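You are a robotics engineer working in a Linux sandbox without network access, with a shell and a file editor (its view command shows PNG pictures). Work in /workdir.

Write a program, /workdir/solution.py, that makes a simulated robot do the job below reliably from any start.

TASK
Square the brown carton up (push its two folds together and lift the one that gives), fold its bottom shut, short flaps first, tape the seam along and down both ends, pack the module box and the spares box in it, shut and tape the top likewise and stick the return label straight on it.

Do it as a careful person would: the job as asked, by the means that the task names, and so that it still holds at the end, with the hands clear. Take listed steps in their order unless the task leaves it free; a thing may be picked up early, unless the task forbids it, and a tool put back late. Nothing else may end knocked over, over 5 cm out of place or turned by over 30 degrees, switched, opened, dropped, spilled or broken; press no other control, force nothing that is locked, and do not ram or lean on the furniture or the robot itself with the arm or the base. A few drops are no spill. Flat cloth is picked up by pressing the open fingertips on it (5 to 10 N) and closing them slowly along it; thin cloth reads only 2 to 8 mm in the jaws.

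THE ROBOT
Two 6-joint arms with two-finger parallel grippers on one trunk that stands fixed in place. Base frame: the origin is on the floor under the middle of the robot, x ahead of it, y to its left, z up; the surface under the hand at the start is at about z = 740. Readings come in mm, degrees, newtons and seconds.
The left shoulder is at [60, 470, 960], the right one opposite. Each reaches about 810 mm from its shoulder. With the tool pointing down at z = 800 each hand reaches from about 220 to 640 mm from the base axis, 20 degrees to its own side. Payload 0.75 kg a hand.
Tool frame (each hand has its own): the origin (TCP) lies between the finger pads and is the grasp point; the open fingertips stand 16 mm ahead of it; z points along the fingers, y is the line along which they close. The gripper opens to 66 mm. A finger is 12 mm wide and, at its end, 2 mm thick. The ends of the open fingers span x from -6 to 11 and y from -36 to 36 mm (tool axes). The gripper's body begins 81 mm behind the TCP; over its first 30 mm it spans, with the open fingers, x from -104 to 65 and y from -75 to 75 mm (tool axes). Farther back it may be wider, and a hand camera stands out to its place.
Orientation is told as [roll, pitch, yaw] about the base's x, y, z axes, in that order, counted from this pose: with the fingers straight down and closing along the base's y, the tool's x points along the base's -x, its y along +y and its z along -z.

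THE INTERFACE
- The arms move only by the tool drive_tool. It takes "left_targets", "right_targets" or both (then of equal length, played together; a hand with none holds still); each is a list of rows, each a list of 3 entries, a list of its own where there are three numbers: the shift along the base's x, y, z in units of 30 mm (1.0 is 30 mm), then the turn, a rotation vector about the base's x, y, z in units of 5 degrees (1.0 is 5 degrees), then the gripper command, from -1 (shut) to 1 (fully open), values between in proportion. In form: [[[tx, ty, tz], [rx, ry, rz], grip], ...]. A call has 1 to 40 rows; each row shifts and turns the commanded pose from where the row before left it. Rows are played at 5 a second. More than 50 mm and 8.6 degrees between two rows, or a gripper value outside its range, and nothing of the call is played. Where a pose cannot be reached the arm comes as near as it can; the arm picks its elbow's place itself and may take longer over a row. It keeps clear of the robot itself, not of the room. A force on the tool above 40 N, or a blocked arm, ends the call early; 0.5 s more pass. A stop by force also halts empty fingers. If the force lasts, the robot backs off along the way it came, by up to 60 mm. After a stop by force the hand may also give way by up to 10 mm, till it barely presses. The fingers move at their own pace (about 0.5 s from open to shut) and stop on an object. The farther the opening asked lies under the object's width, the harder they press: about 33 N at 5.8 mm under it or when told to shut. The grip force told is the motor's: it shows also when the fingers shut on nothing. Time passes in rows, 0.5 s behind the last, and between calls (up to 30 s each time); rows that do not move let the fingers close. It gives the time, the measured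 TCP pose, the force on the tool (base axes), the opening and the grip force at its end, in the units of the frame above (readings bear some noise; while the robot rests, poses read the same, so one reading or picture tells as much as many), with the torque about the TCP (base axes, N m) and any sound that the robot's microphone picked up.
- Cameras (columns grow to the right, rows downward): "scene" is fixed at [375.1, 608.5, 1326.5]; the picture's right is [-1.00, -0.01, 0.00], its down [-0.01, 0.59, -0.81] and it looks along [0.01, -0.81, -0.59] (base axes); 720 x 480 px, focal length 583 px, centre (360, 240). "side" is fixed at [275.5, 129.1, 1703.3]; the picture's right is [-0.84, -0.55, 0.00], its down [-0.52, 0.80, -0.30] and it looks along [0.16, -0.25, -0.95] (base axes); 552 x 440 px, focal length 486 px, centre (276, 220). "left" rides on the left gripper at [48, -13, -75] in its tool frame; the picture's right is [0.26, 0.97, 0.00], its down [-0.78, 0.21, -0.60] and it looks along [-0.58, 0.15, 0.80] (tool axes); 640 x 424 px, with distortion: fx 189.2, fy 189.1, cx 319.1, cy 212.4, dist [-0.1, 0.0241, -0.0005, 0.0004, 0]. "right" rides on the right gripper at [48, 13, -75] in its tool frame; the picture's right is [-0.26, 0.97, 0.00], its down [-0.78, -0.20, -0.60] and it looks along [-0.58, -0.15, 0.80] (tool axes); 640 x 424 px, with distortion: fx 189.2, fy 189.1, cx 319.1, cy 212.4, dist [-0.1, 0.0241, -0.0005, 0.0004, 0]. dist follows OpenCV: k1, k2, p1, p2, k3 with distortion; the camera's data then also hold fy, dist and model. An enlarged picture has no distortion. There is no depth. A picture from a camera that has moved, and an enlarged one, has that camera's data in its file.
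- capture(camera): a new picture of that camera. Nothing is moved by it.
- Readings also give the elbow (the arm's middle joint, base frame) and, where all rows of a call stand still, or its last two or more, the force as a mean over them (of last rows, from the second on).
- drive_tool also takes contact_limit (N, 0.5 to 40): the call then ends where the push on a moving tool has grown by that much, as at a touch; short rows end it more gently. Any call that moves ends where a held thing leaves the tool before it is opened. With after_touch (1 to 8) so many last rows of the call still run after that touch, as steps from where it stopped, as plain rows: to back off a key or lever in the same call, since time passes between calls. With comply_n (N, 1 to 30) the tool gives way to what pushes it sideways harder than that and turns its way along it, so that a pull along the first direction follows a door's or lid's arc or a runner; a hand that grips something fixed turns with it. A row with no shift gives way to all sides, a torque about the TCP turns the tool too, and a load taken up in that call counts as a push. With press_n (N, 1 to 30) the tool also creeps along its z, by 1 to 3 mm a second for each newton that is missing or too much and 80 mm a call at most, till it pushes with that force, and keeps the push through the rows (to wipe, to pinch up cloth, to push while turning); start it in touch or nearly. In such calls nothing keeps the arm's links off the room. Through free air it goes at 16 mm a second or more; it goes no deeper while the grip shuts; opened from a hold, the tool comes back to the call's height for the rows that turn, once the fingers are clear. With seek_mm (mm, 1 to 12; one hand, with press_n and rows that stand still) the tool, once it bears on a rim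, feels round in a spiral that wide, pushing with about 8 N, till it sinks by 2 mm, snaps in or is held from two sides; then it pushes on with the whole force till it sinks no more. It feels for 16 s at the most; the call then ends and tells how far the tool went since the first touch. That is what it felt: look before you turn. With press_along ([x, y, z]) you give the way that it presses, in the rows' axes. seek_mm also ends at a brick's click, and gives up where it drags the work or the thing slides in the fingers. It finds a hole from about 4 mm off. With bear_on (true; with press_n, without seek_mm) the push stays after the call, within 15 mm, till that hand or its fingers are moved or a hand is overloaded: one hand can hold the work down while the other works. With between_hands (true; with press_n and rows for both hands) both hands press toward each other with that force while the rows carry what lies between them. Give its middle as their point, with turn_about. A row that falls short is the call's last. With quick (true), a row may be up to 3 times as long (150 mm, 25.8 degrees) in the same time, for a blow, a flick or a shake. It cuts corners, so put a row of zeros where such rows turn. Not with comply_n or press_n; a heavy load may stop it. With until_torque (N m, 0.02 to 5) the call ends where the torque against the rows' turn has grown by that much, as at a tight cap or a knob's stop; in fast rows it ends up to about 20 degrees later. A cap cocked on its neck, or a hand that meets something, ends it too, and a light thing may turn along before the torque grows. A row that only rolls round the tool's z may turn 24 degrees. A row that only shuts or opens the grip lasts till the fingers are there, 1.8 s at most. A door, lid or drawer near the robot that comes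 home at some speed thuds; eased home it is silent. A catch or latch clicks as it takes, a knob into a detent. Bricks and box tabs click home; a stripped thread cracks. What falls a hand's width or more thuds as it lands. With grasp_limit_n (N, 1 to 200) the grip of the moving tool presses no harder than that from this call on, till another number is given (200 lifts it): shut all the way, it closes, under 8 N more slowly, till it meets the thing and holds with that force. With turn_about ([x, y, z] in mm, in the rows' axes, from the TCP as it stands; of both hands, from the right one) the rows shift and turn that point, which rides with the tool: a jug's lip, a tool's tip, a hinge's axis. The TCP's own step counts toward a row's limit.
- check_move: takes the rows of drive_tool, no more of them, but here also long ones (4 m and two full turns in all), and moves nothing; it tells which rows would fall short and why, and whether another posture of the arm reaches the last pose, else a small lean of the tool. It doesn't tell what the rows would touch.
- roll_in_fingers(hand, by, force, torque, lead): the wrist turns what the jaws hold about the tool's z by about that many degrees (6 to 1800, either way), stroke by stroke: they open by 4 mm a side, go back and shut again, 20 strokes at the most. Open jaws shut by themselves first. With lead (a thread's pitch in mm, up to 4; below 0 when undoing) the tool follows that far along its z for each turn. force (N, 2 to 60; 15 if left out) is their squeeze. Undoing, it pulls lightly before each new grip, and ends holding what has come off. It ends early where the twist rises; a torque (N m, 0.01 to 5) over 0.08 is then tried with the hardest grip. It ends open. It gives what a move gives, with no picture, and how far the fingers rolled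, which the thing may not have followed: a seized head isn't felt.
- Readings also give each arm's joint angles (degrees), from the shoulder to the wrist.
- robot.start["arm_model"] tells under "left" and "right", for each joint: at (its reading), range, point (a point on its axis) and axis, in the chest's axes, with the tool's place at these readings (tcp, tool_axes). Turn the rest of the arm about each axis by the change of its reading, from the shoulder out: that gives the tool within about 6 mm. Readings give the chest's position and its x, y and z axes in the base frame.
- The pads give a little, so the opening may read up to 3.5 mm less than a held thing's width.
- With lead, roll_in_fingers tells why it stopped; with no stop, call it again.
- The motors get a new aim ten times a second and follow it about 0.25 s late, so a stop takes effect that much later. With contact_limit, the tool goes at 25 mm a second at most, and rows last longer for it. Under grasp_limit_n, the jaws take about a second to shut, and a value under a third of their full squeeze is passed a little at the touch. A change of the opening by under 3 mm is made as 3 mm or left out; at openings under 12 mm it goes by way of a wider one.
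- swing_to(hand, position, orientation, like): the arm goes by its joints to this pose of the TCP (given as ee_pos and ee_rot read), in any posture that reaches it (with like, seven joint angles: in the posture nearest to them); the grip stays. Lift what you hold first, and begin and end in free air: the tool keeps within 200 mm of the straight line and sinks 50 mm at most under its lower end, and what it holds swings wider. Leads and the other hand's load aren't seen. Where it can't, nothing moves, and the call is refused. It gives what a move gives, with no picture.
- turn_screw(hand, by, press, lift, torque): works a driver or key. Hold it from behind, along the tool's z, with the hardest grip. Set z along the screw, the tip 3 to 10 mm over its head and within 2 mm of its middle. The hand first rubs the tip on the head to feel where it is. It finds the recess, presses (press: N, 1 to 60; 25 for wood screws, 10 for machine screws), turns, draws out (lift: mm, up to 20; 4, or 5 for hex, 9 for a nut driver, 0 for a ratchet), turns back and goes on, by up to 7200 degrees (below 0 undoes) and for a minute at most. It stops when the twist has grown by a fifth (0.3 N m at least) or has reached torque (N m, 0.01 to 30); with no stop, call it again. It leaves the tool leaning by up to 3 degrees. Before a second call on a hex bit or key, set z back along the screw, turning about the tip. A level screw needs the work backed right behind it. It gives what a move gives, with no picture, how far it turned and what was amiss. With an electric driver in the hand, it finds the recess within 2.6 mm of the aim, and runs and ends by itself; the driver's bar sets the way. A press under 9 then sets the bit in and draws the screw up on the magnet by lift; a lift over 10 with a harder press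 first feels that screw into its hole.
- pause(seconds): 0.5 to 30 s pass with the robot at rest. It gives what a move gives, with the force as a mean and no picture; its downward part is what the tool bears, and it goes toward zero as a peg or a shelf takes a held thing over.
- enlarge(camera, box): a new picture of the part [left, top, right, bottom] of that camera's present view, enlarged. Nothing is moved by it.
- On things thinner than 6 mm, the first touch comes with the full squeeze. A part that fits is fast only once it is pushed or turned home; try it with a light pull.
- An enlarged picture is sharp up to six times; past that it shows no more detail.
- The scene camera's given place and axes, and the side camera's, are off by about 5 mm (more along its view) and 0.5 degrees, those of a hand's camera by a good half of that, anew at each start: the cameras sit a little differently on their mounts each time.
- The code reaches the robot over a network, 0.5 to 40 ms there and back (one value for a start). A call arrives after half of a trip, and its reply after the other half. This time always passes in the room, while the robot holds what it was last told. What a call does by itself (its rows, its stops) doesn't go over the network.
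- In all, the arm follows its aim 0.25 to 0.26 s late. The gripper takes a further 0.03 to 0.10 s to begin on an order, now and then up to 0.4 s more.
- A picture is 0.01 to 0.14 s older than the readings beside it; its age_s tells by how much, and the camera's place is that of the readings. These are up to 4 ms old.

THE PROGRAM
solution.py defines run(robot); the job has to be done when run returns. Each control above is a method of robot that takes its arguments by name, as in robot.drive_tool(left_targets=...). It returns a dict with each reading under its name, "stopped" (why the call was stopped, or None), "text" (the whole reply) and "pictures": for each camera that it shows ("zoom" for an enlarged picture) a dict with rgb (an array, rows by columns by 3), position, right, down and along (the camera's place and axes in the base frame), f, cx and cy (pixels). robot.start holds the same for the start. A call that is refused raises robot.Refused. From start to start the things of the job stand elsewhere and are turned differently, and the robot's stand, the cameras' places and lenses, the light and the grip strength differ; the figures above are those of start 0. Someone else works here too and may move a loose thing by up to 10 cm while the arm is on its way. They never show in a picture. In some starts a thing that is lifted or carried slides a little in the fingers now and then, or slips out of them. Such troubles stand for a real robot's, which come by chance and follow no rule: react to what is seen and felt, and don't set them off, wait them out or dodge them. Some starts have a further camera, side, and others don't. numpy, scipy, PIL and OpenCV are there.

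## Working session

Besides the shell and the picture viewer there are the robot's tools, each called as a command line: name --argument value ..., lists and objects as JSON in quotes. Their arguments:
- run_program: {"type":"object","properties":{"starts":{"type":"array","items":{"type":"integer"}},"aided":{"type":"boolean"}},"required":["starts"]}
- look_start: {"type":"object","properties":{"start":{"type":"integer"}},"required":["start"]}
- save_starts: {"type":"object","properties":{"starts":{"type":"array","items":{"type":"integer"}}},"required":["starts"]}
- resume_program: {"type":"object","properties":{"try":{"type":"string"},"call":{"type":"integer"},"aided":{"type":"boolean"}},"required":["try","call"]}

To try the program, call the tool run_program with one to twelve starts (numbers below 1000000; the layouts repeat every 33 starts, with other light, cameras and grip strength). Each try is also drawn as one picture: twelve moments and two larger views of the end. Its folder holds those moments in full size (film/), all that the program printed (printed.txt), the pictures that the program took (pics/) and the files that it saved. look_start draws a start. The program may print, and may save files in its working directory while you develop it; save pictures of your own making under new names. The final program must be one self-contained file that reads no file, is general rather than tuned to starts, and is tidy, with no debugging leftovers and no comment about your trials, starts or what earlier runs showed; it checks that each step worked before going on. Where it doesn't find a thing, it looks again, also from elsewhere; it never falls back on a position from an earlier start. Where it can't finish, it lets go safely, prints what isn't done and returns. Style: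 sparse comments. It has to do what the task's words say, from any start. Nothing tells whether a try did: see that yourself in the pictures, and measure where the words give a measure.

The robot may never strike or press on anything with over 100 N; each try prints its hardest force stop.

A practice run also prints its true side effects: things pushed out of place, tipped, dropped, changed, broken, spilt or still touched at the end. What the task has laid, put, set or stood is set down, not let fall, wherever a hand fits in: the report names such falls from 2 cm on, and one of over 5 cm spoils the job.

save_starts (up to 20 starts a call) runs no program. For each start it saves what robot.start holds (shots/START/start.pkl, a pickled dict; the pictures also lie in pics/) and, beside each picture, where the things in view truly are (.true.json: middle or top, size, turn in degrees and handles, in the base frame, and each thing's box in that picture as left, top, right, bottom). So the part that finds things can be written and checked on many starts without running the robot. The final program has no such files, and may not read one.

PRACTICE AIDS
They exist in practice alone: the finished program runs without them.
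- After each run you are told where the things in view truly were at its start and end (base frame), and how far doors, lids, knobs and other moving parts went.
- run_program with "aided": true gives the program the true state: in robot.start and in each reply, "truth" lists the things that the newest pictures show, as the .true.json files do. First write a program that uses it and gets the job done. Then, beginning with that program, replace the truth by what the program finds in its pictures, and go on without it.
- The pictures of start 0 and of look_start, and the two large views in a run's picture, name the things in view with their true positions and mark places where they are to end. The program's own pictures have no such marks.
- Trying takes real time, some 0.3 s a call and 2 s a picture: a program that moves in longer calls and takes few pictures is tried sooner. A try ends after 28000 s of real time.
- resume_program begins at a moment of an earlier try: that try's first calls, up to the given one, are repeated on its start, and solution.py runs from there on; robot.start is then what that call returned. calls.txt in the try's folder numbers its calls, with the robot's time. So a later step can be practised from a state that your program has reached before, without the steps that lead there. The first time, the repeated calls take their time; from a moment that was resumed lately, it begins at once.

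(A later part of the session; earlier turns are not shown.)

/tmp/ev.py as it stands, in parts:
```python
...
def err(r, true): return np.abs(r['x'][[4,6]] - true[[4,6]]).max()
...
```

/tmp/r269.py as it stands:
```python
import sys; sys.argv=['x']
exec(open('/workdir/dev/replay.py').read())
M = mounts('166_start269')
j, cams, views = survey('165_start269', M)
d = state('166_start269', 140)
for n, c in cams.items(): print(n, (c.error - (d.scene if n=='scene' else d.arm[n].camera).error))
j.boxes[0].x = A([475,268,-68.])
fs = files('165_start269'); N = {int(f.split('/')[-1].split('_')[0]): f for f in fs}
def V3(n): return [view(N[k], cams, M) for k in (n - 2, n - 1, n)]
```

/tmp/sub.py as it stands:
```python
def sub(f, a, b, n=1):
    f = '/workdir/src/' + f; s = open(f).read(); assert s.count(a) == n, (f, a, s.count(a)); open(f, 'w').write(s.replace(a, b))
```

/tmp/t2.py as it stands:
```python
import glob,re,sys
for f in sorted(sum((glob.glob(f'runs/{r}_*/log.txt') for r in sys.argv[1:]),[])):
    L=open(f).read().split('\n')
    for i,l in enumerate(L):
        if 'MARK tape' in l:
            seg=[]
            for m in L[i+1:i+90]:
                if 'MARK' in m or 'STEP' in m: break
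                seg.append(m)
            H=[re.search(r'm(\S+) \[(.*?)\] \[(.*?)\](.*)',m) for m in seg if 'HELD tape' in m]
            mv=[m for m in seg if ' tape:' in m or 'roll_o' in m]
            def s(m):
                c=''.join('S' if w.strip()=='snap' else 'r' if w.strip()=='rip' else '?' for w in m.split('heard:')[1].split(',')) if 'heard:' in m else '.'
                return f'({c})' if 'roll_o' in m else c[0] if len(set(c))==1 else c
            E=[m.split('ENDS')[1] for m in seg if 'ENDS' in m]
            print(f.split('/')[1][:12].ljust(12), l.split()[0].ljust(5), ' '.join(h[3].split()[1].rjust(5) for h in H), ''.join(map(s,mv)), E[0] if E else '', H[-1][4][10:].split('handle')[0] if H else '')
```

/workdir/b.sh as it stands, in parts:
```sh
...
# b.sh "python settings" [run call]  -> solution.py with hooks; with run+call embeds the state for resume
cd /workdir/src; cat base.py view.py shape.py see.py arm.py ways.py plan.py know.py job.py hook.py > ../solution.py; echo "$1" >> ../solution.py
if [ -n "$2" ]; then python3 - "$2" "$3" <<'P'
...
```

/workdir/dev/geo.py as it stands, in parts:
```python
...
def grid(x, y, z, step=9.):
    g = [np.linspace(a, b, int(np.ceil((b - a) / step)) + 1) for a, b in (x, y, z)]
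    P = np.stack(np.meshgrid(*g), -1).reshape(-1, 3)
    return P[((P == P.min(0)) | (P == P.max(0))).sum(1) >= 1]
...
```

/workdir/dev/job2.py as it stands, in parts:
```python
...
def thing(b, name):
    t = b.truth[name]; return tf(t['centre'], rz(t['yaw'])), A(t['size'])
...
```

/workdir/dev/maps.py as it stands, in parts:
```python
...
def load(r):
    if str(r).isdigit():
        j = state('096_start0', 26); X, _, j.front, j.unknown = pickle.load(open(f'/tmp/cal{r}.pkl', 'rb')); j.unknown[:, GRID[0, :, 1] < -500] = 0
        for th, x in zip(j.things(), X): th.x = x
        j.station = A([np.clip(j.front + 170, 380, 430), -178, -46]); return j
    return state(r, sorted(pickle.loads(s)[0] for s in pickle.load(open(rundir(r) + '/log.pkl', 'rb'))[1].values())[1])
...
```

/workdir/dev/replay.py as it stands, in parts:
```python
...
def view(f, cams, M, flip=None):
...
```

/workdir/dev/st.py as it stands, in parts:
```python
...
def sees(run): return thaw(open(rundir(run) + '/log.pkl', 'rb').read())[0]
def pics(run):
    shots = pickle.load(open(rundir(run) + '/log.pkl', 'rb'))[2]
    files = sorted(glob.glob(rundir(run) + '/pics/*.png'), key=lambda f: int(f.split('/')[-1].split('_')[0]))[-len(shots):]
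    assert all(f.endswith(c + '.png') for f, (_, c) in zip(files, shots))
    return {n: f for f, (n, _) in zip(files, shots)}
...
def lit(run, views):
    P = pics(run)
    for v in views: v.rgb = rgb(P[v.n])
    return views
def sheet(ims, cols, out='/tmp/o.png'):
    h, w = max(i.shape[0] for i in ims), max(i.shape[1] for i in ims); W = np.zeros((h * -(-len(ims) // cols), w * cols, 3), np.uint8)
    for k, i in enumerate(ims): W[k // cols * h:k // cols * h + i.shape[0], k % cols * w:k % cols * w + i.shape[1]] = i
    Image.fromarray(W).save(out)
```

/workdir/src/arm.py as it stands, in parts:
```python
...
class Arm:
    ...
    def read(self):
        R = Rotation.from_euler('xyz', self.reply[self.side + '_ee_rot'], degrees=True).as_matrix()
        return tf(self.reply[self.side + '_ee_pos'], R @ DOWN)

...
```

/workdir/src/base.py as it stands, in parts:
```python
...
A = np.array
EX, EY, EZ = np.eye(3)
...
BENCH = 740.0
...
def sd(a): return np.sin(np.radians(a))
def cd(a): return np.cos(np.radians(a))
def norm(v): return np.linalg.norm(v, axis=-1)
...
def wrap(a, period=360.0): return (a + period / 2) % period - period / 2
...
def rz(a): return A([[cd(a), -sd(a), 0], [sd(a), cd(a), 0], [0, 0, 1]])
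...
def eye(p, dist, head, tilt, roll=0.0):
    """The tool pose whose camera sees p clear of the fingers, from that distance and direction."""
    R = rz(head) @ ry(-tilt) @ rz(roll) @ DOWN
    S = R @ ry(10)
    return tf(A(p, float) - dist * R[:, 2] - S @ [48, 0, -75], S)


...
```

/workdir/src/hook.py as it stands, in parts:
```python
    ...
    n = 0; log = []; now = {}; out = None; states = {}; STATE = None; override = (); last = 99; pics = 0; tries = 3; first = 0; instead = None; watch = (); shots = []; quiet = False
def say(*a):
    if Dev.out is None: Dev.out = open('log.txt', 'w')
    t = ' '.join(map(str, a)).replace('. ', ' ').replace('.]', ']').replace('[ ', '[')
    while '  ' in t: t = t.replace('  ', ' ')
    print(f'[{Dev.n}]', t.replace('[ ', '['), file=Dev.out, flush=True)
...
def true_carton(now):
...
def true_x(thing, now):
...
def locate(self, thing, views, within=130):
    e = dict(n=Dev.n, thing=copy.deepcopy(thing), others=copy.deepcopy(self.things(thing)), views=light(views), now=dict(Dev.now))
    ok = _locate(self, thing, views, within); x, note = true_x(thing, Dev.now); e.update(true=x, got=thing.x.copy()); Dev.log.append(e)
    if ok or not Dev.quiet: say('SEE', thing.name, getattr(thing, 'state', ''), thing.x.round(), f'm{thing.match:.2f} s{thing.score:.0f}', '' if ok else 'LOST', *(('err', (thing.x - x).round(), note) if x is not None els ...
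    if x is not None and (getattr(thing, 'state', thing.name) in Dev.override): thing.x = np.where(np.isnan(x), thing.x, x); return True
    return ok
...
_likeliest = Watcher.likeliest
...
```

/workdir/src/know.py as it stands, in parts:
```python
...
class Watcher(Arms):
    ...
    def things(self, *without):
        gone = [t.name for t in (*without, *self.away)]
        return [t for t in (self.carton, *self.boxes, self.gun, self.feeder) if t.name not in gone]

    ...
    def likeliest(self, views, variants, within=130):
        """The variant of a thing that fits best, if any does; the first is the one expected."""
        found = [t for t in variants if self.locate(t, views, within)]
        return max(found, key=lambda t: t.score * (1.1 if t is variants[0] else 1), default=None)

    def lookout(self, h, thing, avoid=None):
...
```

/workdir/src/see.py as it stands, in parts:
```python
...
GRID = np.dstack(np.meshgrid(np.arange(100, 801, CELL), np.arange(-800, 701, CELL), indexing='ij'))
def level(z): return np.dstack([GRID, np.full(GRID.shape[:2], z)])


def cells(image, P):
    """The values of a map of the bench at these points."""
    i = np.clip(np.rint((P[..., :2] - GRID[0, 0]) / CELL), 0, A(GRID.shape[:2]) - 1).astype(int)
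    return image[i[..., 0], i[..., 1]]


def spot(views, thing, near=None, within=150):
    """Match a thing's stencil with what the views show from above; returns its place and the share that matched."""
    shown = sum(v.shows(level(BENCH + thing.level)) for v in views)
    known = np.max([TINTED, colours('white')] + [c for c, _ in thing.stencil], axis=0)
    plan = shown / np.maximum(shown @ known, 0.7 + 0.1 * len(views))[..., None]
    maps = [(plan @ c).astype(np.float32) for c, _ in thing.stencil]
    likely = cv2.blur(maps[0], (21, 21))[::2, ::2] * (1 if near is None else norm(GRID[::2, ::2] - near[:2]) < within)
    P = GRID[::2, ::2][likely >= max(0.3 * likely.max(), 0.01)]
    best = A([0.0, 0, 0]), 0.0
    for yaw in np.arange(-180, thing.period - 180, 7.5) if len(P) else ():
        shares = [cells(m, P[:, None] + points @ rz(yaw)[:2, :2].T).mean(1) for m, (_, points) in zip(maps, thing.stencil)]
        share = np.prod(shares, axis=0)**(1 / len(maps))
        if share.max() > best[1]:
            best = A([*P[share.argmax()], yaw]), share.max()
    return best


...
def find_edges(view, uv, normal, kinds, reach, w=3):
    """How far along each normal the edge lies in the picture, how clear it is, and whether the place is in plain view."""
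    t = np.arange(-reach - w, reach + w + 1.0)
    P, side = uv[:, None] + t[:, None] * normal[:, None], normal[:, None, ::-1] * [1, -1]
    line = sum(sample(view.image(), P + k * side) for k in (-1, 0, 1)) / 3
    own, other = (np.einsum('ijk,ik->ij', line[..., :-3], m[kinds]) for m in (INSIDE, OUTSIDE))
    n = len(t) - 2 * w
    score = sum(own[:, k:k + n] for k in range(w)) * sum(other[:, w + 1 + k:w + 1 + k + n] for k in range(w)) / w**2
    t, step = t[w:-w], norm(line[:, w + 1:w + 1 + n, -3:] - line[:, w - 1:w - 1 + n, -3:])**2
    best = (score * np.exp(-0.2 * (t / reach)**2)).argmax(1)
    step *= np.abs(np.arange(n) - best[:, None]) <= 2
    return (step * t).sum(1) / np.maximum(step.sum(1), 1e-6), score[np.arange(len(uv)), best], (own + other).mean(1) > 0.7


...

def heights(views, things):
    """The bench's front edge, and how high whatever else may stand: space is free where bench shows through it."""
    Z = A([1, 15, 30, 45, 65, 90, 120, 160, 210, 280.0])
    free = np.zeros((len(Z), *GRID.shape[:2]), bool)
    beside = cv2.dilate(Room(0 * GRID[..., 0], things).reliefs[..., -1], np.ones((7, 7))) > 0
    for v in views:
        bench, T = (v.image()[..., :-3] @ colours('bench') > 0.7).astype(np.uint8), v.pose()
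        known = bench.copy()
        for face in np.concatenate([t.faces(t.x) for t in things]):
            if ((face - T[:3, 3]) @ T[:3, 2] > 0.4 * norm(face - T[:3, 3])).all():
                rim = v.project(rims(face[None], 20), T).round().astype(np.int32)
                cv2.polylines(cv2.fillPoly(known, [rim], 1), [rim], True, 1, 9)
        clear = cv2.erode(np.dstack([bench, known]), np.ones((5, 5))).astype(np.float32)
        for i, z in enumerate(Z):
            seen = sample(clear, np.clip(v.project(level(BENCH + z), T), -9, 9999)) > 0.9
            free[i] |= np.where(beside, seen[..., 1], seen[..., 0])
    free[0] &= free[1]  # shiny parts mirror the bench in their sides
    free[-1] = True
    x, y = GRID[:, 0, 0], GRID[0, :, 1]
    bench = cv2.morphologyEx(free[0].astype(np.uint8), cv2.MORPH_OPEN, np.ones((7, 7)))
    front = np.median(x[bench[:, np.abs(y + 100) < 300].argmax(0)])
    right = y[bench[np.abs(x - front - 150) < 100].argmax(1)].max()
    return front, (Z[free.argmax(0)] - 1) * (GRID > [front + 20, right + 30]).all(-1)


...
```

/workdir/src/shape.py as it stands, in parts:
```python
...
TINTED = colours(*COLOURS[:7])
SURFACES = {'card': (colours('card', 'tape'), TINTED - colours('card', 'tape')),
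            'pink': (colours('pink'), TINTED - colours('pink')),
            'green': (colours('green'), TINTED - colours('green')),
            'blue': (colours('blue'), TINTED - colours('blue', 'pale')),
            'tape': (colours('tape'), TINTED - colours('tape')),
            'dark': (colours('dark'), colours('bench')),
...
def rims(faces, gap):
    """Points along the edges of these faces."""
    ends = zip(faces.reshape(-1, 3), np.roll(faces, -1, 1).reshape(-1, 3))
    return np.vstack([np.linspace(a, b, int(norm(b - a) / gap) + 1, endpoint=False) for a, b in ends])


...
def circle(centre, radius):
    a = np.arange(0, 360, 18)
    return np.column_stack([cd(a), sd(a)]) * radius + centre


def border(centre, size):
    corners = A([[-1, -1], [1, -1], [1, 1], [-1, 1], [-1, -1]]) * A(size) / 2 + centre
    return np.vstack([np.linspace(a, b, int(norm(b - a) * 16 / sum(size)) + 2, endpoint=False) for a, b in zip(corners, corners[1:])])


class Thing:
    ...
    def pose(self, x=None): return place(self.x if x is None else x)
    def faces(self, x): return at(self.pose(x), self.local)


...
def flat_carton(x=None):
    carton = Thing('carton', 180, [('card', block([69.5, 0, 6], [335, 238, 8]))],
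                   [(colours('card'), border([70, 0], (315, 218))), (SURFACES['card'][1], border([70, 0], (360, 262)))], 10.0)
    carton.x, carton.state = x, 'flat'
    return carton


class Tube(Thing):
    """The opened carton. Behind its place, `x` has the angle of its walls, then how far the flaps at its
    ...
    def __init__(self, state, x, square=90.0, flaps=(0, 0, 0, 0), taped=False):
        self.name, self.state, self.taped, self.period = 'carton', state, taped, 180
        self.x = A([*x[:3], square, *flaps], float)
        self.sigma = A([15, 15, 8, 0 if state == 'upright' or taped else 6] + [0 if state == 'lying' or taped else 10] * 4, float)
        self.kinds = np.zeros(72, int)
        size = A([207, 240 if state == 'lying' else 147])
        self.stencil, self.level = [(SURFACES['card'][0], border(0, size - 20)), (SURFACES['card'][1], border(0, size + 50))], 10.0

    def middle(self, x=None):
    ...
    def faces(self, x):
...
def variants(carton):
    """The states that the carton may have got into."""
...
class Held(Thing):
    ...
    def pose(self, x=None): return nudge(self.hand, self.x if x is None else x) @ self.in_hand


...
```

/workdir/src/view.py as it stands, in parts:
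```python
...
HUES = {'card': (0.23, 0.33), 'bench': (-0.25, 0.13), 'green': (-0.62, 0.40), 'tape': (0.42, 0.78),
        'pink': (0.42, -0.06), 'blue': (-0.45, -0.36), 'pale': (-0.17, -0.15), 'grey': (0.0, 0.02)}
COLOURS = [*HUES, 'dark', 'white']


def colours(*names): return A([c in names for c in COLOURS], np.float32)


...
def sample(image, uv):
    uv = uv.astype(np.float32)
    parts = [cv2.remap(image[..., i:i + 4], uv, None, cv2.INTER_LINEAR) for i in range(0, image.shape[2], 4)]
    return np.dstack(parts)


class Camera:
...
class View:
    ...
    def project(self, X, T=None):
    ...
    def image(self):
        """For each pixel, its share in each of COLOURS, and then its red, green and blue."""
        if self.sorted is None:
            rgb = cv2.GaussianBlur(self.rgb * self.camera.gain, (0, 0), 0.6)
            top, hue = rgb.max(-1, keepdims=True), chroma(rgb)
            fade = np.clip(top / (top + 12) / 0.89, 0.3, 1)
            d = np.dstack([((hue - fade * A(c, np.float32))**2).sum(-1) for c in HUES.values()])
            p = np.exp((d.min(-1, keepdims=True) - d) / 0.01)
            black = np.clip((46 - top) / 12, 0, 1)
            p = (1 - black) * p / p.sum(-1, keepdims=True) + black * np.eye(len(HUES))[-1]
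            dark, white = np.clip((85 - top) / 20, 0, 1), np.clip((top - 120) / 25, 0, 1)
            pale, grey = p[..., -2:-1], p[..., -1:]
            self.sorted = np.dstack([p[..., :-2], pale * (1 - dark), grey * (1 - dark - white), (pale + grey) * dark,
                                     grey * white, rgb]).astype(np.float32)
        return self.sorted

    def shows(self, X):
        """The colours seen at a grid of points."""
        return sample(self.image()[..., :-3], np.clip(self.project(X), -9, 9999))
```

View /tmp/o.png

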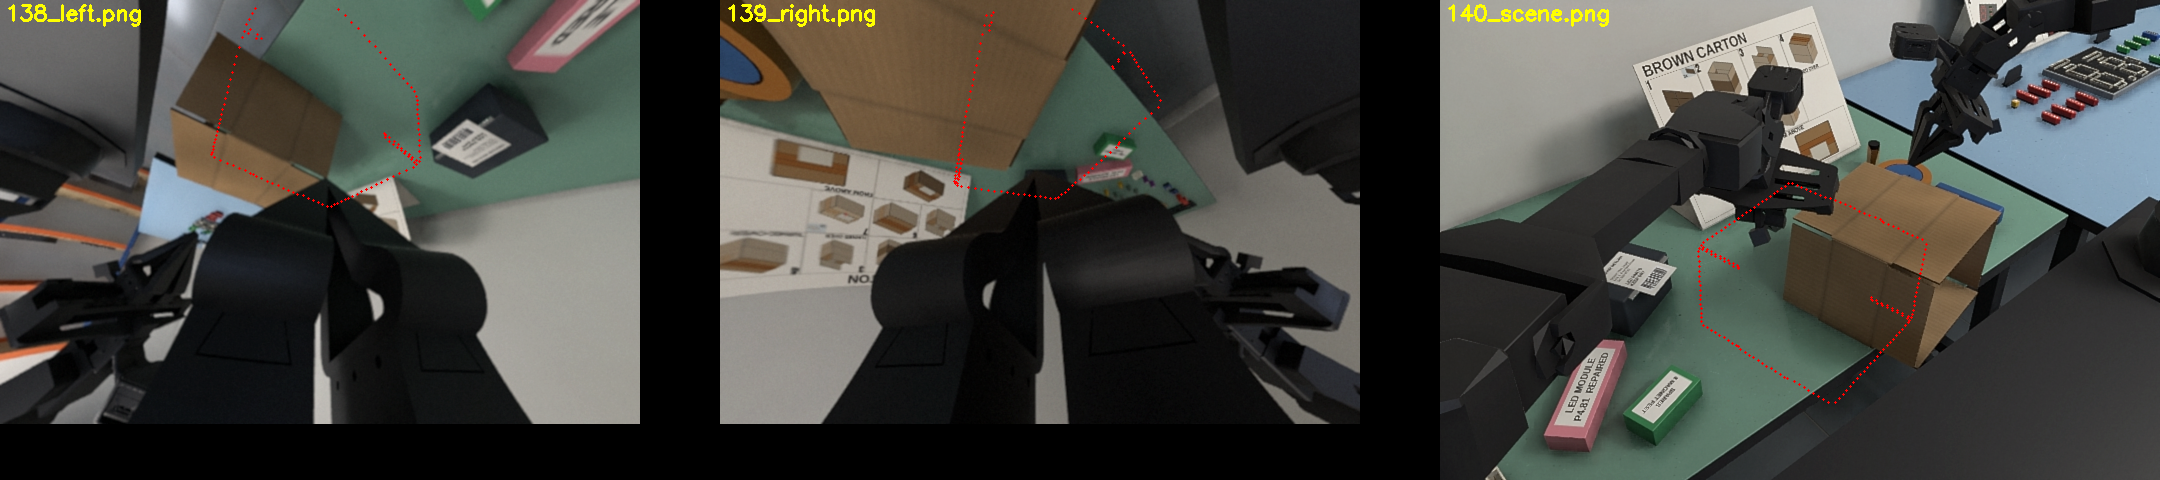

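```bash
cd /workdir; cat > dev/spot2.py <<'P'
import sys; a = sys.argv[1:]; sys.argv=['x']
exec(open('/workdir/dev/st.py').read())
import os, collections
def spot2(views, stencil, near, within, power=1):
    known = np.max([TINTED, colours('white')] + [c for c, _, _ in stencil], axis=0)
    maps = []
    for c, _, z in stencil:
        shown = sum(v.shows(level(BENCH + z)) for v in views)
        maps.append((shown @ c / np.maximum(shown @ known, 0.7 + 0.1 * len(views)))**power)
    likely = cv2.blur(maps[0], (21, 21))[::2, ::2] * (1 if near is None else norm(GRID[::2, ::2] - near[:2]) < within)
    P = GRID[::2, ::2][likely >= max(0.3 * likely.max(), 0.01)]
    best = A([0.0, 0, 0]), 0.0
    for yaw in np.arange(-180, 0, 7.5) if len(P) else ():
        shares = [cells(m, P[:, None] + points @ rz(yaw)[:2, :2].T).mean(1) for m, (_, points, _) in zip(maps, stencil)]
        share = np.prod(shares, axis=0)**(1 / len(maps))
        if share.max() > best[1]: best = A([*P[share.argmax()], yaw]), share.max()
    return best
def stencils(t):
    card, out = SURFACES['card']; size = A([207, 240 if t.state == 'lying' else 147])
    shift, top = ([140 * cd(t.x[3]), 0], 140 * sd(t.x[3])) if t.state == 'lying' else (0, 165 if t.state == 'inverted' else 97)
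    lo, hi = (card, border(0, size - 20), 10), (card, border(shift, size - 20), top)
    lo2, hi2 = (card, border(0, size - 10), 5), (card, border(shift, size - 10), top)
    ring = (out, border(0, size + 50), 10); ring2 = (out, border(shift, size + 50), top)
    return {'old': ([lo, ring], 1), 'lohi': ([lo, hi], 1), 'lohi^2': ([lo, hi], 2), 'lohi10': ([lo2, hi2], 1), 'lohi10^2': ([lo2, hi2], 2), 'lohiring': ([lo, hi, ring], 1), 'lohi10ring': ([lo2, hi2, ring], 1)}
rng = np.random.default_rng(int(a[0])); res = []
runs = [d.split('/')[-1] for d in sorted(glob.glob('/workdir/runs/*')) if int(d.split('/')[-1][:3]) >= 118 and os.path.exists(d + '/log.pkl') and os.path.exists(d + '/pics')][int(a[0])::2]
t0 = time.time()
for run in rng.permutation(runs):
    try: E = sees(run); P = pics(run)
    except Exception: continue
    first = {}
    for e in E:
        if type(e['thing']).__name__ == 'Tube' and e['true'] is not None and len(e['views']) == 3 and norm((e['got'] - e['true'])[:3]) < 15 and abs(e['got'][3] - e['true'][3]) < 10 and e['true'][3] > 15: first.setdefault(e['n'], e)
    for state in ('lying', 'inverted', 'upright'):
        es = [e for e in first.values() if e['thing'].state == state]
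        for i in rng.permutation(len(es))[:2]:
            e = es[i]; views = lit(run, e['views']); t = e['thing']; t.x = e['got']
            out = {}
            for name, (st, p) in stencils(t).items():
                x, s = spot2(views, st, t.x, 330, p); out[name] = (norm(x[:2] - t.x[:2]), abs(wrap(x[2] - t.x[2], 180)), s)
            res.append((run, e['n'], state, t.x, out))
            for v in views: v.rgb = v.sorted = None
    pickle.dump(res, open(f'/tmp/spot{a[0]}.pkl', 'wb'))
    if time.time() - t0 > 200: break
P
export OMP_NUM_THREADS=1 OPENBLAS_NUM_THREADS=1; python3 dev/spot2.py 0 & python3 dev/spot2.py 1; wait
cat > /tmp/evs.py <<'P'
import pickle, numpy as np
R = pickle.load(open('/tmp/spot0.pkl','rb')) + pickle.load(open('/tmp/spot1.pkl','rb'))
for st in ('lying','inverted','upright'):
    r = [o for _,_,s,_,o in R if s == st]; print(st, len(r))
    for k in r[0]:
        v = np.array([o[k] for o in r]); print(f'   {k:12} ok25 {((v[:,0] < 25) & (v[:,1] < 12)).mean():.2f} ok40 {((v[:,0] < 40) & (v[:,1] < 20)).mean():.2f} med {np.median(v[:,0]):.0f} {np.median(v[:,1]):.0f} share min {v[:,2].min():.2f}')
P
python3 /tmp/evs.py
```

```text
lying 84
   old          ok25 0.33 ok40 0.33 med 78 7 share min 0.56
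   lohi         ok25 0.94 ok40 0.94 med 6 3 share min 0.92
   lohi^2       ok25 0.95 ok40 0.95 med 6 3 share min 0.89
   lohi10       ok25 1.00 ok40 1.00 med 5 2 share min 0.83
   lohi10^2     ok25 0.93 ok40 0.93 med 5 2 share min 0.82
   lohiring     ok25 0.80 ok40 0.81 med 11 4 share min 0.58
   lohi10ring   ok25 0.69 ok40 0.70 med 11 3 share min 0.57
inverted 94
   old          ok25 0.56 ok40 0.59 med 19 5 share min 0.60
   lohi         ok25 0.81 ok40 0.84 med 7 2 share min 0.82
   lohi^2       ok25 0.83 ok40 0.84 med 7 2 share min 0.78
   lohi10       ok25 0.78 ok40 0.81 med 6 3 share min 0.76
   lohi10^2     ok25 0.79 ok40 0.83 med 6 3 share min 0.73
   lohiring     ok25 0.90 ok40 0.94 med 8 3 share min 0.61
   lohi10ring   ok25 0.88 ok40 0.91 med 7 3 share min 0.57
upright 80
   old          ok25 0.64 ok40 0.68 med 14 4 share min 0.62
   lohi         ok25 0.85 ok40 0.90 med 8 3 share min 0.83
   lohi^2       ok25 0.85 ok40 0.90 med 7 3 share min 0.72
   lohi10       ok25 0.80 ok40 0.82 med 7 3 share min 0.79
   lohi10^2     ok25 0.75 ok40 0.81 med 8 3 share min 0.65
   lohiring     ok25 0.85 ok40 0.85 med 9 3 share min 0.65
   lohi10ring   ok25 0.82 ok40 0.86 med 8 4 share min 0.64
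```

```bash
cd /workdir; python3 - <<'P'
s = open('dev/spot2.py').read()
s = s.replace("0.7 + 0.1 * len(views)))**power)", "power)))")
s = s.replace("maps.append((shown @ c / np.maximum(shown @ known, power)))", "maps.append(shown @ c / np.maximum(shown @ known, power))")
i = s.index("    return {'old'"); j = s.index('\n', i)
s = s[:i] + "    lo3, hi3 = (card, border(0, size - 14), 8), (card, border(shift, size - 14), top)\n    return {**{f'lohi {p}': ([lo, hi], p) for p in (1.5, 2, 3)}, **{f'lohi14 {p}': ([lo3, hi3], p) for p in (1.5, 2)}, **{f'lohiring {p}': ([lo, hi, ring], p) for p in (2,)}, **{f'lohiring2 {p}': ([lo, hi, ring2], p) for p in (1, 2)}, 'lolohihiring 2': ([lo, lo, hi, hi, ring], 2)}" + s[j:]
open('dev/spot2.py', 'w').write(s)
P
grep -n "maps.append" dev/spot2.py; export OMP_NUM_THREADS=1 OPENBLAS_NUM_THREADS=1; python3 dev/spot2.py 0 & python3 dev/spot2.py 1; wait; python3 /tmp/evs.py
```

```text
9:        maps.append(shown @ c / np.maximum(shown @ known, power))
lying 60
   lohi 1.5     ok25 0.93 ok40 0.93 med 8 3 share min 0.84
   lohi 2       ok25 0.92 ok40 0.92 med 7 4 share min 0.78
   lohi 3       ok25 0.90 ok40 0.90 med 9 3 share min 0.60
   lohi14 1.5   ok25 0.95 ok40 0.95 med 6 3 share min 0.82
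   lohi14 2     ok25 0.95 ok40 0.95 med 6 3 share min 0.75
   lohiring 2   ok25 0.77 ok40 0.80 med 12 3 share min 0.55
   lohiring2 1  ok25 0.53 ok40 0.60 med 13 8 share min 0.63
   lohiring2 2  ok25 0.62 ok40 0.65 med 11 4 share min 0.54
   lolohihiring 2 ok25 0.88 ok40 0.88 med 12 3 share min 0.62
inverted 68
   lohi 1.5     ok25 0.79 ok40 0.82 med 7 3 share min 0.71
   lohi 2       ok25 0.78 ok40 0.79 med 8 3 share min 0.67
   lohi 3       ok25 0.76 ok40 0.81 med 9 3 share min 0.48
   lohi14 1.5   ok25 0.81 ok40 0.82 med 6 3 share min 0.70
   lohi14 2     ok25 0.78 ok40 0.81 med 6 3 share min 0.66
   lohiring 2   ok25 0.87 ok40 0.90 med 7 3 share min 0.54
   lohiring2 1  ok25 0.76 ok40 0.76 med 9 4 share min 0.63
   lohiring2 2  ok25 0.71 ok40 0.74 med 9 4 share min 0.41
   lolohihiring 2 ok25 0.93 ok40 0.93 med 7 2 share min 0.57
upright 59
   lohi 1.5     ok25 0.73 ok40 0.80 med 8 3 share min 0.77
   lohi 2       ok25 0.68 ok40 0.78 med 8 3 share min 0.72
   lohi 3       ok25 0.61 ok40 0.68 med 12 3 share min 0.52
   lohi14 1.5   ok25 0.75 ok40 0.83 med 6 3 share min 0.76
   lohi14 2     ok25 0.68 ok40 0.76 med 6 3 share min 0.70
   lohiring 2   ok25 0.69 ok40 0.73 med 9 4 share min 0.57
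   lohiring2 1  ok25 0.56 ok40 0.61 med 11 5 share min 0.65
   lohiring2 2  ok25 0.56 ok40 0.59 med 12 6 share min 0.54
   lolohihiring 2 ok25 0.78 ok40 0.83 med 8 3 share min 0.62
```

```bash
cd /workdir/src; cp -r ../src /tmp/src_v8; PYTHONPATH=/tmp python3 - <<'P'
from sub import sub
sub('view.py', """    return np.dstack(parts)

""", """    return np.dstack(parts)

""")
sub('view.py', '''COLOURS = [*HUES, 'dark', 'white']
''', '''COLOURS = [*HUES, 'dark', 'white']
STEPS = 128  # sorted pictures are kept as whole numbers, with so many steps to 1
''')
sub('view.py', """            self.sorted = np.dstack([p[..., :-2], pale * (1 - dark), grey * (1 - dark - white), (pale + grey) * dark,
                                     grey * white, rgb]).astype(np.float32)
        return self.sorted

    def shows(self, X):
        \"\"\"The colours seen at a grid of points.\"\"\"
        return sample(self.image()[..., :-3], np.clip(self.project(X), -9, 9999))
""", """            parts = p[..., :-2], pale * (1 - dark), grey * (1 - dark - white), (pale + grey) * dark, grey * white, rgb
            self.sorted = (np.dstack(parts) * STEPS + 0.5).clip(0, 65535).astype(np.uint16)
        return self.sorted

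    def pixels(self, uv): return sample(self.image(), uv) / np.float32(STEPS)

    def shows(self, X):
        \"\"\"The colours seen at a grid of points.\"\"\"
        return self.pixels(np.clip(self.project(X), -9, 9999))[..., :-3]
""")
sub('see.py', "line = sum(sample(view.image(), P + k * side) for k in (-1, 0, 1)) / 3", "line = sum(view.pixels(P + k * side) for k in (-1, 0, 1)) / 3")
sub('see.py', """    shown = sum(v.shows(level(BENCH + thing.level)) for v in views)
    known = np.max([TINTED, colours('white')] + [c for c, _ in thing.stencil], axis=0)
    plan = shown / np.maximum(shown @ known, 0.7 + 0.1 * len(views))[..., None]
    maps = [(plan @ c).astype(np.float32) for c, _ in thing.stencil]
""", """    levels = np.broadcast_to(thing.level, len(thing.stencil))
    shown = {z: sum(v.shows(level(BENCH + z)) for v in views) for z in set(levels)}
    known = np.max([TINTED, colours('white')] + [c for c, _ in thing.stencil], axis=0)
    maps = [shown[z] @ c / np.maximum(shown[z] @ known, 0.7 + 0.1 * len(views)) for (c, _), z in zip(thing.stencil, levels)]
""")
sub('see.py', """def heights(views, things):""", """def silhouette(view, things):
    mask, T = np.zeros(view.rgb.shape[:2], np.uint8), view.pose()
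    for face in np.concatenate([t.faces(t.x) for t in things]):
        if ((face - T[:3, 3]) @ T[:3, 2] > 0.4 * norm(face - T[:3, 3])).all():
            cv2.fillPoly(mask, [view.project(rims(face[None], 20), T).round().astype(np.int32)], 1)
    return mask


def overhang(views, carton):
    \"\"\"The share of the carton's silhouette in which the background shows.\"\"\"
    seen = sum(v.image()[cv2.erode(silhouette(v, [carton]), np.ones((5, 5))) > 0, :-3].sum(0) for v in views)
    behind = seen @ colours('bench', 'pale', 'grey', 'white')
    return behind / max(behind + seen @ SURFACES['card'][0], 1)


def heights(views, things):""")
sub('see.py', """        bench, T = (v.image()[..., :-3] @ colours('bench') > 0.7).astype(np.uint8), v.pose()
        known = bench.copy()
        for face in np.concatenate([t.faces(t.x) for t in things]):
            if ((face - T[:3, 3]) @ T[:3, 2] > 0.4 * norm(face - T[:3, 3])).all():
                rim = v.project(rims(face[None], 20), T).round().astype(np.int32)
                cv2.polylines(cv2.fillPoly(known, [rim], 1), [rim], True, 1, 9)
""", """        bench, T = (v.image()[..., COLOURS.index('bench')] > 0.7 * STEPS).astype(np.uint8), v.pose()
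        known = bench | cv2.dilate(silhouette(v, things), cv2.getStructuringElement(cv2.MORPH_ELLIPSE, (11, 11)))
""")
sub('shape.py', """        size = A([207, 240 if state == 'lying' else 147])
        self.stencil, self.level = [(SURFACES['card'][0], border(0, size - 20)), (SURFACES['card'][1], border(0, size + 50))], 10.0
""", """        lying = state == 'lying'
        top = 140 * A([cd(square), 0, sd(square)]) if lying else self.rim(0 * self.x)[:3, 3] - (BENCH + 3) * EZ
        self.stencil = [(SURFACES['card'][0], border(p, (195, 228) if lying else (187, 127))) for p in (0, top[:2])]
        self.level = 8.0, top[2]
""")
sub('know.py', """        found = [t for t in variants if self.locate(t, views, within)]
        return max(found, key=lambda t: t.score * (1.1 if t is variants[0] else 1), default=None)
""", """        def merit(t):
            return t.score * (1.1 if t is variants[0] else 1) / (1 + 60 * overhang(views, t) if t.name == 'carton' else 1)

        return max((t for t in variants if self.locate(t, views, within)), key=merit, default=None)
""")
P
grep -n "image()\|\.level\|stencil" *.py | grep -v hook | cut -c1-170
cd ..; cat > /tmp/t1.py <<'P'
exec(open('/tmp/r269.py').read())
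import resource; print('MB', resource.getrusage(0).ru_maxrss // 1024)
print([(t.name, t.x, round(t.match, 2)) for t in j.things()])
x0 = A([396.2, -41, -78.2])
def tour(n): 
    i = fs.index(N[n]); return [view(f, cams, M) for f in fs[i + 1:i + 17]]
for vs, w in [(V3(n), 250) for n in (140, 178, 215, 251)] + [(tour(140), 999)]:
    tube = Tube('lying', x0, 85); V = [tube, *variants(tube)]; t0 = time.time()
    t = _likeliest(j, vs, V, w); print(t and (t.state, t.x.round(), round(t.match, 2)), [(int(t.score), round(overhang(vs, t), 3)) for t in V], round(time.time() - t0, 1))
print('MB', resource.getrusage(0).ru_maxrss // 1024)
P
sed -i 's/^def say(\*a):/def say(*a):/' src/hook.py; cd /tmp; python3 /tmp/t1.py
```

```text
see.py:18:    """Match a thing's stencil with what the views show from above; returns its place and the share that matched."""
see.py:19:    levels = np.broadcast_to(thing.level, len(thing.stencil))
see.py:21:    known = np.max([TINTED, colours('white')] + [c for c, _ in thing.stencil], axis=0)
see.py:22:    maps = [shown[z] @ c / np.maximum(shown[z] @ known, 0.7 + 0.1 * len(views)) for (c, _), z in zip(thing.stencil, levels)]
see.py:27:        shares = [cells(m, P[:, None] + points @ rz(yaw)[:2, :2].T).mean(1) for m, (_, points) in zip(maps, thing.stencil)]
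see.py:147:                X = at(place(x), [*thing.stencil[0][1].mean(0), thing.level])
see.py:178:    seen = sum(v.image()[cv2.erode(silhouette(v, [carton]), np.ones((5, 5))) > 0, :-3].sum(0) for v in views)
see.py:189:        bench, T = (v.image()[..., COLOURS.index('bench')] > 0.7 * STEPS).astype(np.uint8), v.pose()
shape.py:48:    """A thing on the bench at `x` (x, y, yaw). `parts` are its faces, `stencil` is how it looks from above."""
shape.py:50:    def __init__(self, name, period, parts, stencil=(), level=17.0):
shape.py:51:        self.name, self.period, self.parts, self.stencil, self.level = name, period, parts, stencil, level
shape.py:135:        self.stencil = [(SURFACES['card'][0], border(p, (195, 228) if lying else (187, 127))) for p in (0, top[:2])]
shape.py:136:        self.level = 8.0, top[2]
view.py:89:    def pixels(self, uv): return sample(self.image(), uv) / np.float32(STEPS)
left [-0.   0.   0.  -0.   0.  -0.  -0.3 -0.1  0.1 -0.   0.   0.  -0.2 -0.1 -0.1 -0.   0.   0. ]
right [-0.   0.1 -0.1  0.   0.  -0.  -0.2  0.3  0.  -0.  -0.  -0.   0.  -0.  -0.1 -0.   0.   0. ]
scene [ 0.   0.   0.   0.   0.   0.   0.   0.   0.   0.   0.   0.   0.1  0.  -0.6 -0.  -0.  -0. ]
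MB 334
[('carton', array([ 473.1,  -81.8, -109. ]), 0.96), ('module box', array([475., 268., -68.]), 0.99), ('spares box', array([393.1, 206. , -71.2]), 0.97), ('tape gun', array([ 500.7, -405.6,   10.7]), 0.92), ('label feeder', array([580.7, 133.2, -61.2]), 0.76)]
('lying', array([ 363., -168.,  -76.,   79.,    0.,    0.,    0.,    0.]), 0.87) [(173, np.float64(0.008)), (5, np.float64(0.494)), (18, np.float64(0.35)), (6, np.float64(0.369)), (173, np.float64(0.008)), (15, np.float64(0.565))] 7.0
('lying', array([ 363., -168.,  -77.,   79.,    0.,    0.,    0.,    0.]), 0.86) [(168, np.float64(0.007)), (4, np.float64(0.496)), (1, np.float64(0.352)), (7, np.float64(0.368)), (168, np.float64(0.007)), (14, np.float64(0.564))] 6.7
('lying', array([ 363., -168.,  -77.,   79.,    0.,    0.,    0.,    0.]), 0.86) [(166, np.float64(0.008)), (5, np.float64(0.496)), (1, np.float64(0.35)), (6, np.float64(0.363)), (166, np.float64(0.008)), (15, np.float64(0.557))] 6.4
('lying', array([ 363., -168.,  -77.,   79.,    0.,    0.,    0.,    0.]), 0.87) [(172, np.float64(0.006)), (5, np.float64(0.494)), (1, np.float64(0.347)), (7, np.float64(0.364)), (172, np.float64(0.006)), (14, np.float64(0.561))] 6.7
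('lying', array([ 364., -167.,  -77.,   80.,    0.,    0.,    0.,    0.]), 0.9) [(647, np.float64(0.003)), (29, np.float64(0.38)), (59, np.float64(0.351)), (646, np.float64(0.003)), (647, np.float64(0.003)), (38, np.float64(0.527))] 28.3
MB 564
```

```bash
cd /workdir/src; PYTHONPATH=/tmp python3 - <<'P'
from sub import sub
sub('view.py', "black * np.eye(len(HUES))[-1]", "black * colours('grey')[:-2]")
sub('view.py', "self.sorted = (np.dstack(parts) * STEPS + 0.5).clip(0, 65535).astype(np.uint16)", "self.sorted = np.dstack([(part * STEPS + 0.5).clip(0, 65535).astype(np.uint16) for part in parts])")
P
cd /tmp; python3 /tmp/t2.py; sed -n 1,20p /workdir/src/view.py; sed -n 72,95p /workdir/src/view.py
```

```text
start peak 85 now 85
mounts peak 95 now 90
survey peak 275 now 275
heights peak 276 now 277
200.0 200.0 247 114 4849
200.0 0 0
freed peak 306 now 285
station peak 306 now 285
squaring peak 351 now 305
squaring peak 351 now 305
parking peak 351 now 305

# ---------------------------------------------------------------- pictures

HUES = {'card': (0.23, 0.33), 'bench': (-0.25, 0.13), 'green': (-0.62, 0.40), 'tape': (0.42, 0.78),
        'pink': (0.42, -0.06), 'blue': (-0.45, -0.36), 'pale': (-0.17, -0.15), 'grey': (0.0, 0.02)}
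COLOURS = [*HUES, 'dark', 'white']
STEPS = 128  # sorted pictures are kept as whole numbers, with so many steps to 1


def colours(*names): return A([c in names for c in COLOURS], np.float32)


def chroma(rgb):
    x = np.log(rgb + 4.0)
    return x[..., :2] - x[..., 1:]


def sample(image, uv):
    uv = uv.astype(np.float32)
    parts = [cv2.remap(image[..., i:i + 4], uv, None, cv2.INTER_LINEAR) for i in range(0, image.shape[2], 4)]

    def image(self):
        """For each pixel, its share in each of COLOURS, and then its red, green and blue."""
        if self.sorted is None:
            rgb = cv2.GaussianBlur(self.rgb * self.camera.gain, (0, 0), 0.6)
            top, hue = rgb.max(-1, keepdims=True), chroma(rgb)
            fade = np.clip(top / (top + 12) / 0.89, 0.3, 1)
            d = np.dstack([((hue - fade * A(c, np.float32))**2).sum(-1) for c in HUES.values()])
            p = np.exp((d.min(-1, keepdims=True) - d) / 0.01)
            black = np.clip((46 - top) / 12, 0, 1)
            p = (1 - black) * p / p.sum(-1, keepdims=True) + black * colours('grey')[:-2]
            dark, white = np.clip((85 - top) / 20, 0, 1), np.clip((top - 120) / 25, 0, 1)
            pale, grey = p[..., -2:-1], p[..., -1:]
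            parts = p[..., :-2], pale * (1 - dark), grey * (1 - dark - white), (pale + grey) * dark, grey * white, rgb
            self.sorted = np.dstack([(part * STEPS + 0.5).clip(0, 65535).astype(np.uint16) for part in parts])
        return self.sorted

    def pixels(self, uv): return sample(self.image(), uv) / np.float32(STEPS)

    def shows(self, X):
        """The colours seen at a grid of points."""
        return self.pixels(np.clip(self.project(X), -9, 9999))[..., :-3]
```

```bash
cd /workdir; cat > dev/vall.py <<'P'
import sys; a = sys.argv[1:]; sys.argv=['x']
exec(open('/workdir/dev/st.py').read())
import os, collections
class W(Watcher):
    def __init__(s, others): s.others, s.gun = others, None
    def things(s, *w): return s.others
    locate = _locate
cases = []
for d in sorted(glob.glob('/workdir/runs/*')):
    run = d.split('/')[-1]
    if int(run[:3]) < 100 or not os.path.exists(d + '/log.pkl') or not os.path.exists(d + '/pics'): continue
    try: E = sees(run); P = pics(run)
    except Exception: continue
    by = collections.defaultdict(list)
    for e in E:
        if e['thing'].name == 'carton' and e['true'] is not None: by[e['n']].append(e)
    for n, es in by.items():
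        e = es[0]; t = e['thing']
        if len(es) >= 2 and len(e['views']) == 3 and (t.state == 'flat' or hasattr(t, 'taped')):
            B, ang, flaps = true_carton(e['now']); lying = abs(B[2, 2]) > 0.9
            kind = ('flat' if ang < 7 else 'half' if ang < 70 else 'lying') if lying else 'taped' if getattr(t, 'taped', 0) else 'shut' if np.nanmin(e['true'][[4, 6]] if len(e['true']) > 3 else 0) > 80 else 'open'
            cases.append((kind, run, n))
rng = np.random.default_rng(0); pick = []
for kind in ('half', 'flat', 'lying', 'taped', 'open', 'shut'):
    c = [x for x in cases if x[0] == kind]; pick += [c[i] for i in rng.permutation(len(c))[:24]]
print(collections.Counter(k for k, _, _ in pick))
for kind, run, n in pick[int(a[0])::2]:
    es = [e for e in sees(run) if e['n'] == n and e['thing'].name == 'carton']; e = es[0]; views = lit(run, e['views']); b = e['thing']
    base = flat_carton(b.x) if b.state == 'flat' else Tube(b.state, b.x, b.x[3], b.x[4:], b.taped)
    shifted = rng.random() < 0.5
    if shifted: d = rng.uniform(0, 360); base.x[:3] += [80 * cd(d), 80 * sd(d), rng.uniform(-15, 15)]
    V = [base, *variants(base)]; t = _likeliest(W(e['others']), views, V, 250)
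    if t is None: print(kind, run, n, 'LOST', shifted); continue
    x, note = true_x(t, e['now']); off = t.x - x
    bad = norm(off[:3]) > 15 or len(off) > 3 and np.nanmax(np.abs(off[[3, 4, 6]])) > 15 or (t.state == 'flat') and kind != 'flat'
    if bad: print(kind, run, n, shifted, t.state, t.x.round(), off.round(), note, [(int(v.score), round(float(overhang(views, v)), 3)) for v in V], flush=True)
print('done')
P
export OMP_NUM_THREADS=1 OPENBLAS_NUM_THREADS=1; python3 dev/vall.py 0 > /tmp/va0.txt 2>&1 & python3 dev/vall.py 1 > /tmp/va1.txt 2>&1; wait; cat /tmp/va0.txt /tmp/va1.txt | cut -c1-330
```

```text
Counter({'flat': 24, 'lying': 24, 'taped': 24, 'open': 24, 'shut': 24, 'half': 3})
half 108_start4 248 False flat [306. -77. -89.] [21.  4. -0.] z740 a10 up1.00 [(22, 0.2), (38, 0.003), (21, 0.184), (25, 0.176), (0, 0.28), (0, 0.301)]
taped 133_start77 263 True upright [ 373. -163.  -45.   90.    3.    3.    0.    0.] [ -3.  -3.   0.  -2. -87. -87. -90. -90.] z859 up-1.000 [(122, 0.023), (101, 0.001)]
open 115_start14 278 False inverted [ 388. -133. -133.   68.    0.    1.    5.    4.] [-0. 20. 11.  2.  1. -0.  6.  2.] z859 up-1.000 [(43, 0.204), (49, 0.222), (44, 0.205), (17, 0.192), (33, 0.191), (29, 0.194), (17, 0.201), (78, 0.086)]
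open 112_start13 384 LOST False
open 115_start14 207 LOST True
done
Counter({'flat': 24, 'lying': 24, 'taped': 24, 'open': 24, 'shut': 24, 'half': 3})
open 108_start7 510 True upright [ 429. -179.  -44.   88.   95.   90.   95.   90.] [-2. -2. -0. -0. 63.  3. 62.  3.] z790 up1.000 [(132, 0.102), (75, 0.244), (136, 0.07), (194, 0.009), (171, 0.004), (196, 0.008), (135, 0.054)]
done
```

```bash
cd /workdir; sed -i '/^for names in/,$d' /tmp/ev.py; cat >> /tmp/ev.py <<'P'
m = colours('bench', 'white', 'pale', 'grey')
def w(r, m=m): return (r['counts'] @ m).sum() / max((r['counts'] @ (m + c)).sum(), 1)
import matplotlib; matplotlib.use('Agg'); import matplotlib.pyplot as plt
fig, ax = plt.subplots(1, 2, figsize=(15, 7))
for a, mm in zip(ax, (m, colours('bench', 'white', 'pale'))):
  for run, n, true, rows in R:
    rows = [r for r in rows if r['ok']]; good = [r for r in rows if err(r, true) <= 12]
    if not good: continue
    g = max(good, key=lambda r: r['score'])
    for r in rows:
        if err(r, true) > 20 and r['score'] > 0.7 * g['score']: a.plot(w(r, mm) - w(g, mm), r['score'] / g['score'], '.', color='r' if min(true[[4, 6]]) < 75 else 'b', ms=4)
  a.set_xlim(-0.03, 0.1); a.grid()
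plt.savefig('/tmp/o.png')
P
python3 /tmp/ev.py 2>&1 | tail -2; grep "^\[26[0-4]\]" runs/133_start77/log.txt | cut -c1-200
```

```text
    ^^^^^^^^^^^^^^^^^
ModuleNotFoundError: No module named 'matplotlib'
[260] fold_l:1778 r [282 -248 1048] e[0 0 2] 0d F[5 5 4] w0.0
[263] SEE carton inverted [370 -160 -45 90 90 90 90 90] m0.82 s123 err [-6 1 -0 -2 -0 0 -0 0] z859 up-1.000 of [122, 90]
[264] take_g:1802 r [282 -248 1048] e[0 -0 2] 1d F[3 3 1] w49.0
```

```bash
cd /workdir; sed -i '/^import matplotlib/,$d' /tmp/ev.py; cat >> /tmp/ev.py <<'P'
ims = []
for mm in (m, colours('bench', 'white', 'pale')):
  im = np.full((520, 700, 3), 255, np.uint8)
  def px(x, y): return int(150 + x * 5000), int(500 - (y - 0.7) * 1200)
  for x in np.arange(-0.02, 0.11, 0.01): cv2.line(im, px(x, 0.7), px(x, 1.1), (220, 220, 220) if abs(x) > 1e-6 else (0, 0, 0)); cv2.putText(im, f'{x:.2f}', px(x, 0.69), 0, 0.35, (0, 0, 0))
  for y in np.arange(0.7, 1.11, 0.1): cv2.line(im, px(-0.03, y), px(0.11, y), (220, 220, 220)); cv2.putText(im, f'{y:.1f}', px(-0.03, y), 0, 0.4, (0, 0, 0))
  for run, n, true, rows in R:
    rows = [r for r in rows if r['ok']]; good = [r for r in rows if err(r, true) <= 12]
    if not good: continue
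    g = max(good, key=lambda r: r['score'])
    for r in rows:
        if err(r, true) > 20 and r['score'] > 0.7 * g['score']: cv2.circle(im, px(min(w(r, mm) - w(g, mm), 0.105), r['score'] / g['score']), 2, (255, 0, 0) if min(true[[4, 6]]) < 75 else (0, 0, 255), -1)
  ims.append(im)
e = [e for e in sees('133_start77') if e['n'] == 263][0]; vs = lit('133_start77', e['views']); t = Tube('inverted', e['got'], 90, [90] * 4)
for v in vs:
    im = np.clip(v.rgb * v.camera.gain, 0, 255).astype(np.uint8); k = cv2.erode(silhouette(v, [t]), np.ones((5, 5))) > 0
    im[k & (v.image()[..., :-3] @ m > 64)] = 255, 0, 0; print(v.image()[k, :-3].sum(0) // 128); ims.append(cv2.resize(im, (700, 466)))
sheet(ims, 3)
P
python3 /tmp/ev.py 2>&1 | tail -3
```

```text
[48663  1919     0 14045     0     0     0    86  3987     0]
[16336   207     0  2577     0     0     0    67   682     0]
[11304     4     0  3550     0     0     0     5   121     0]
```

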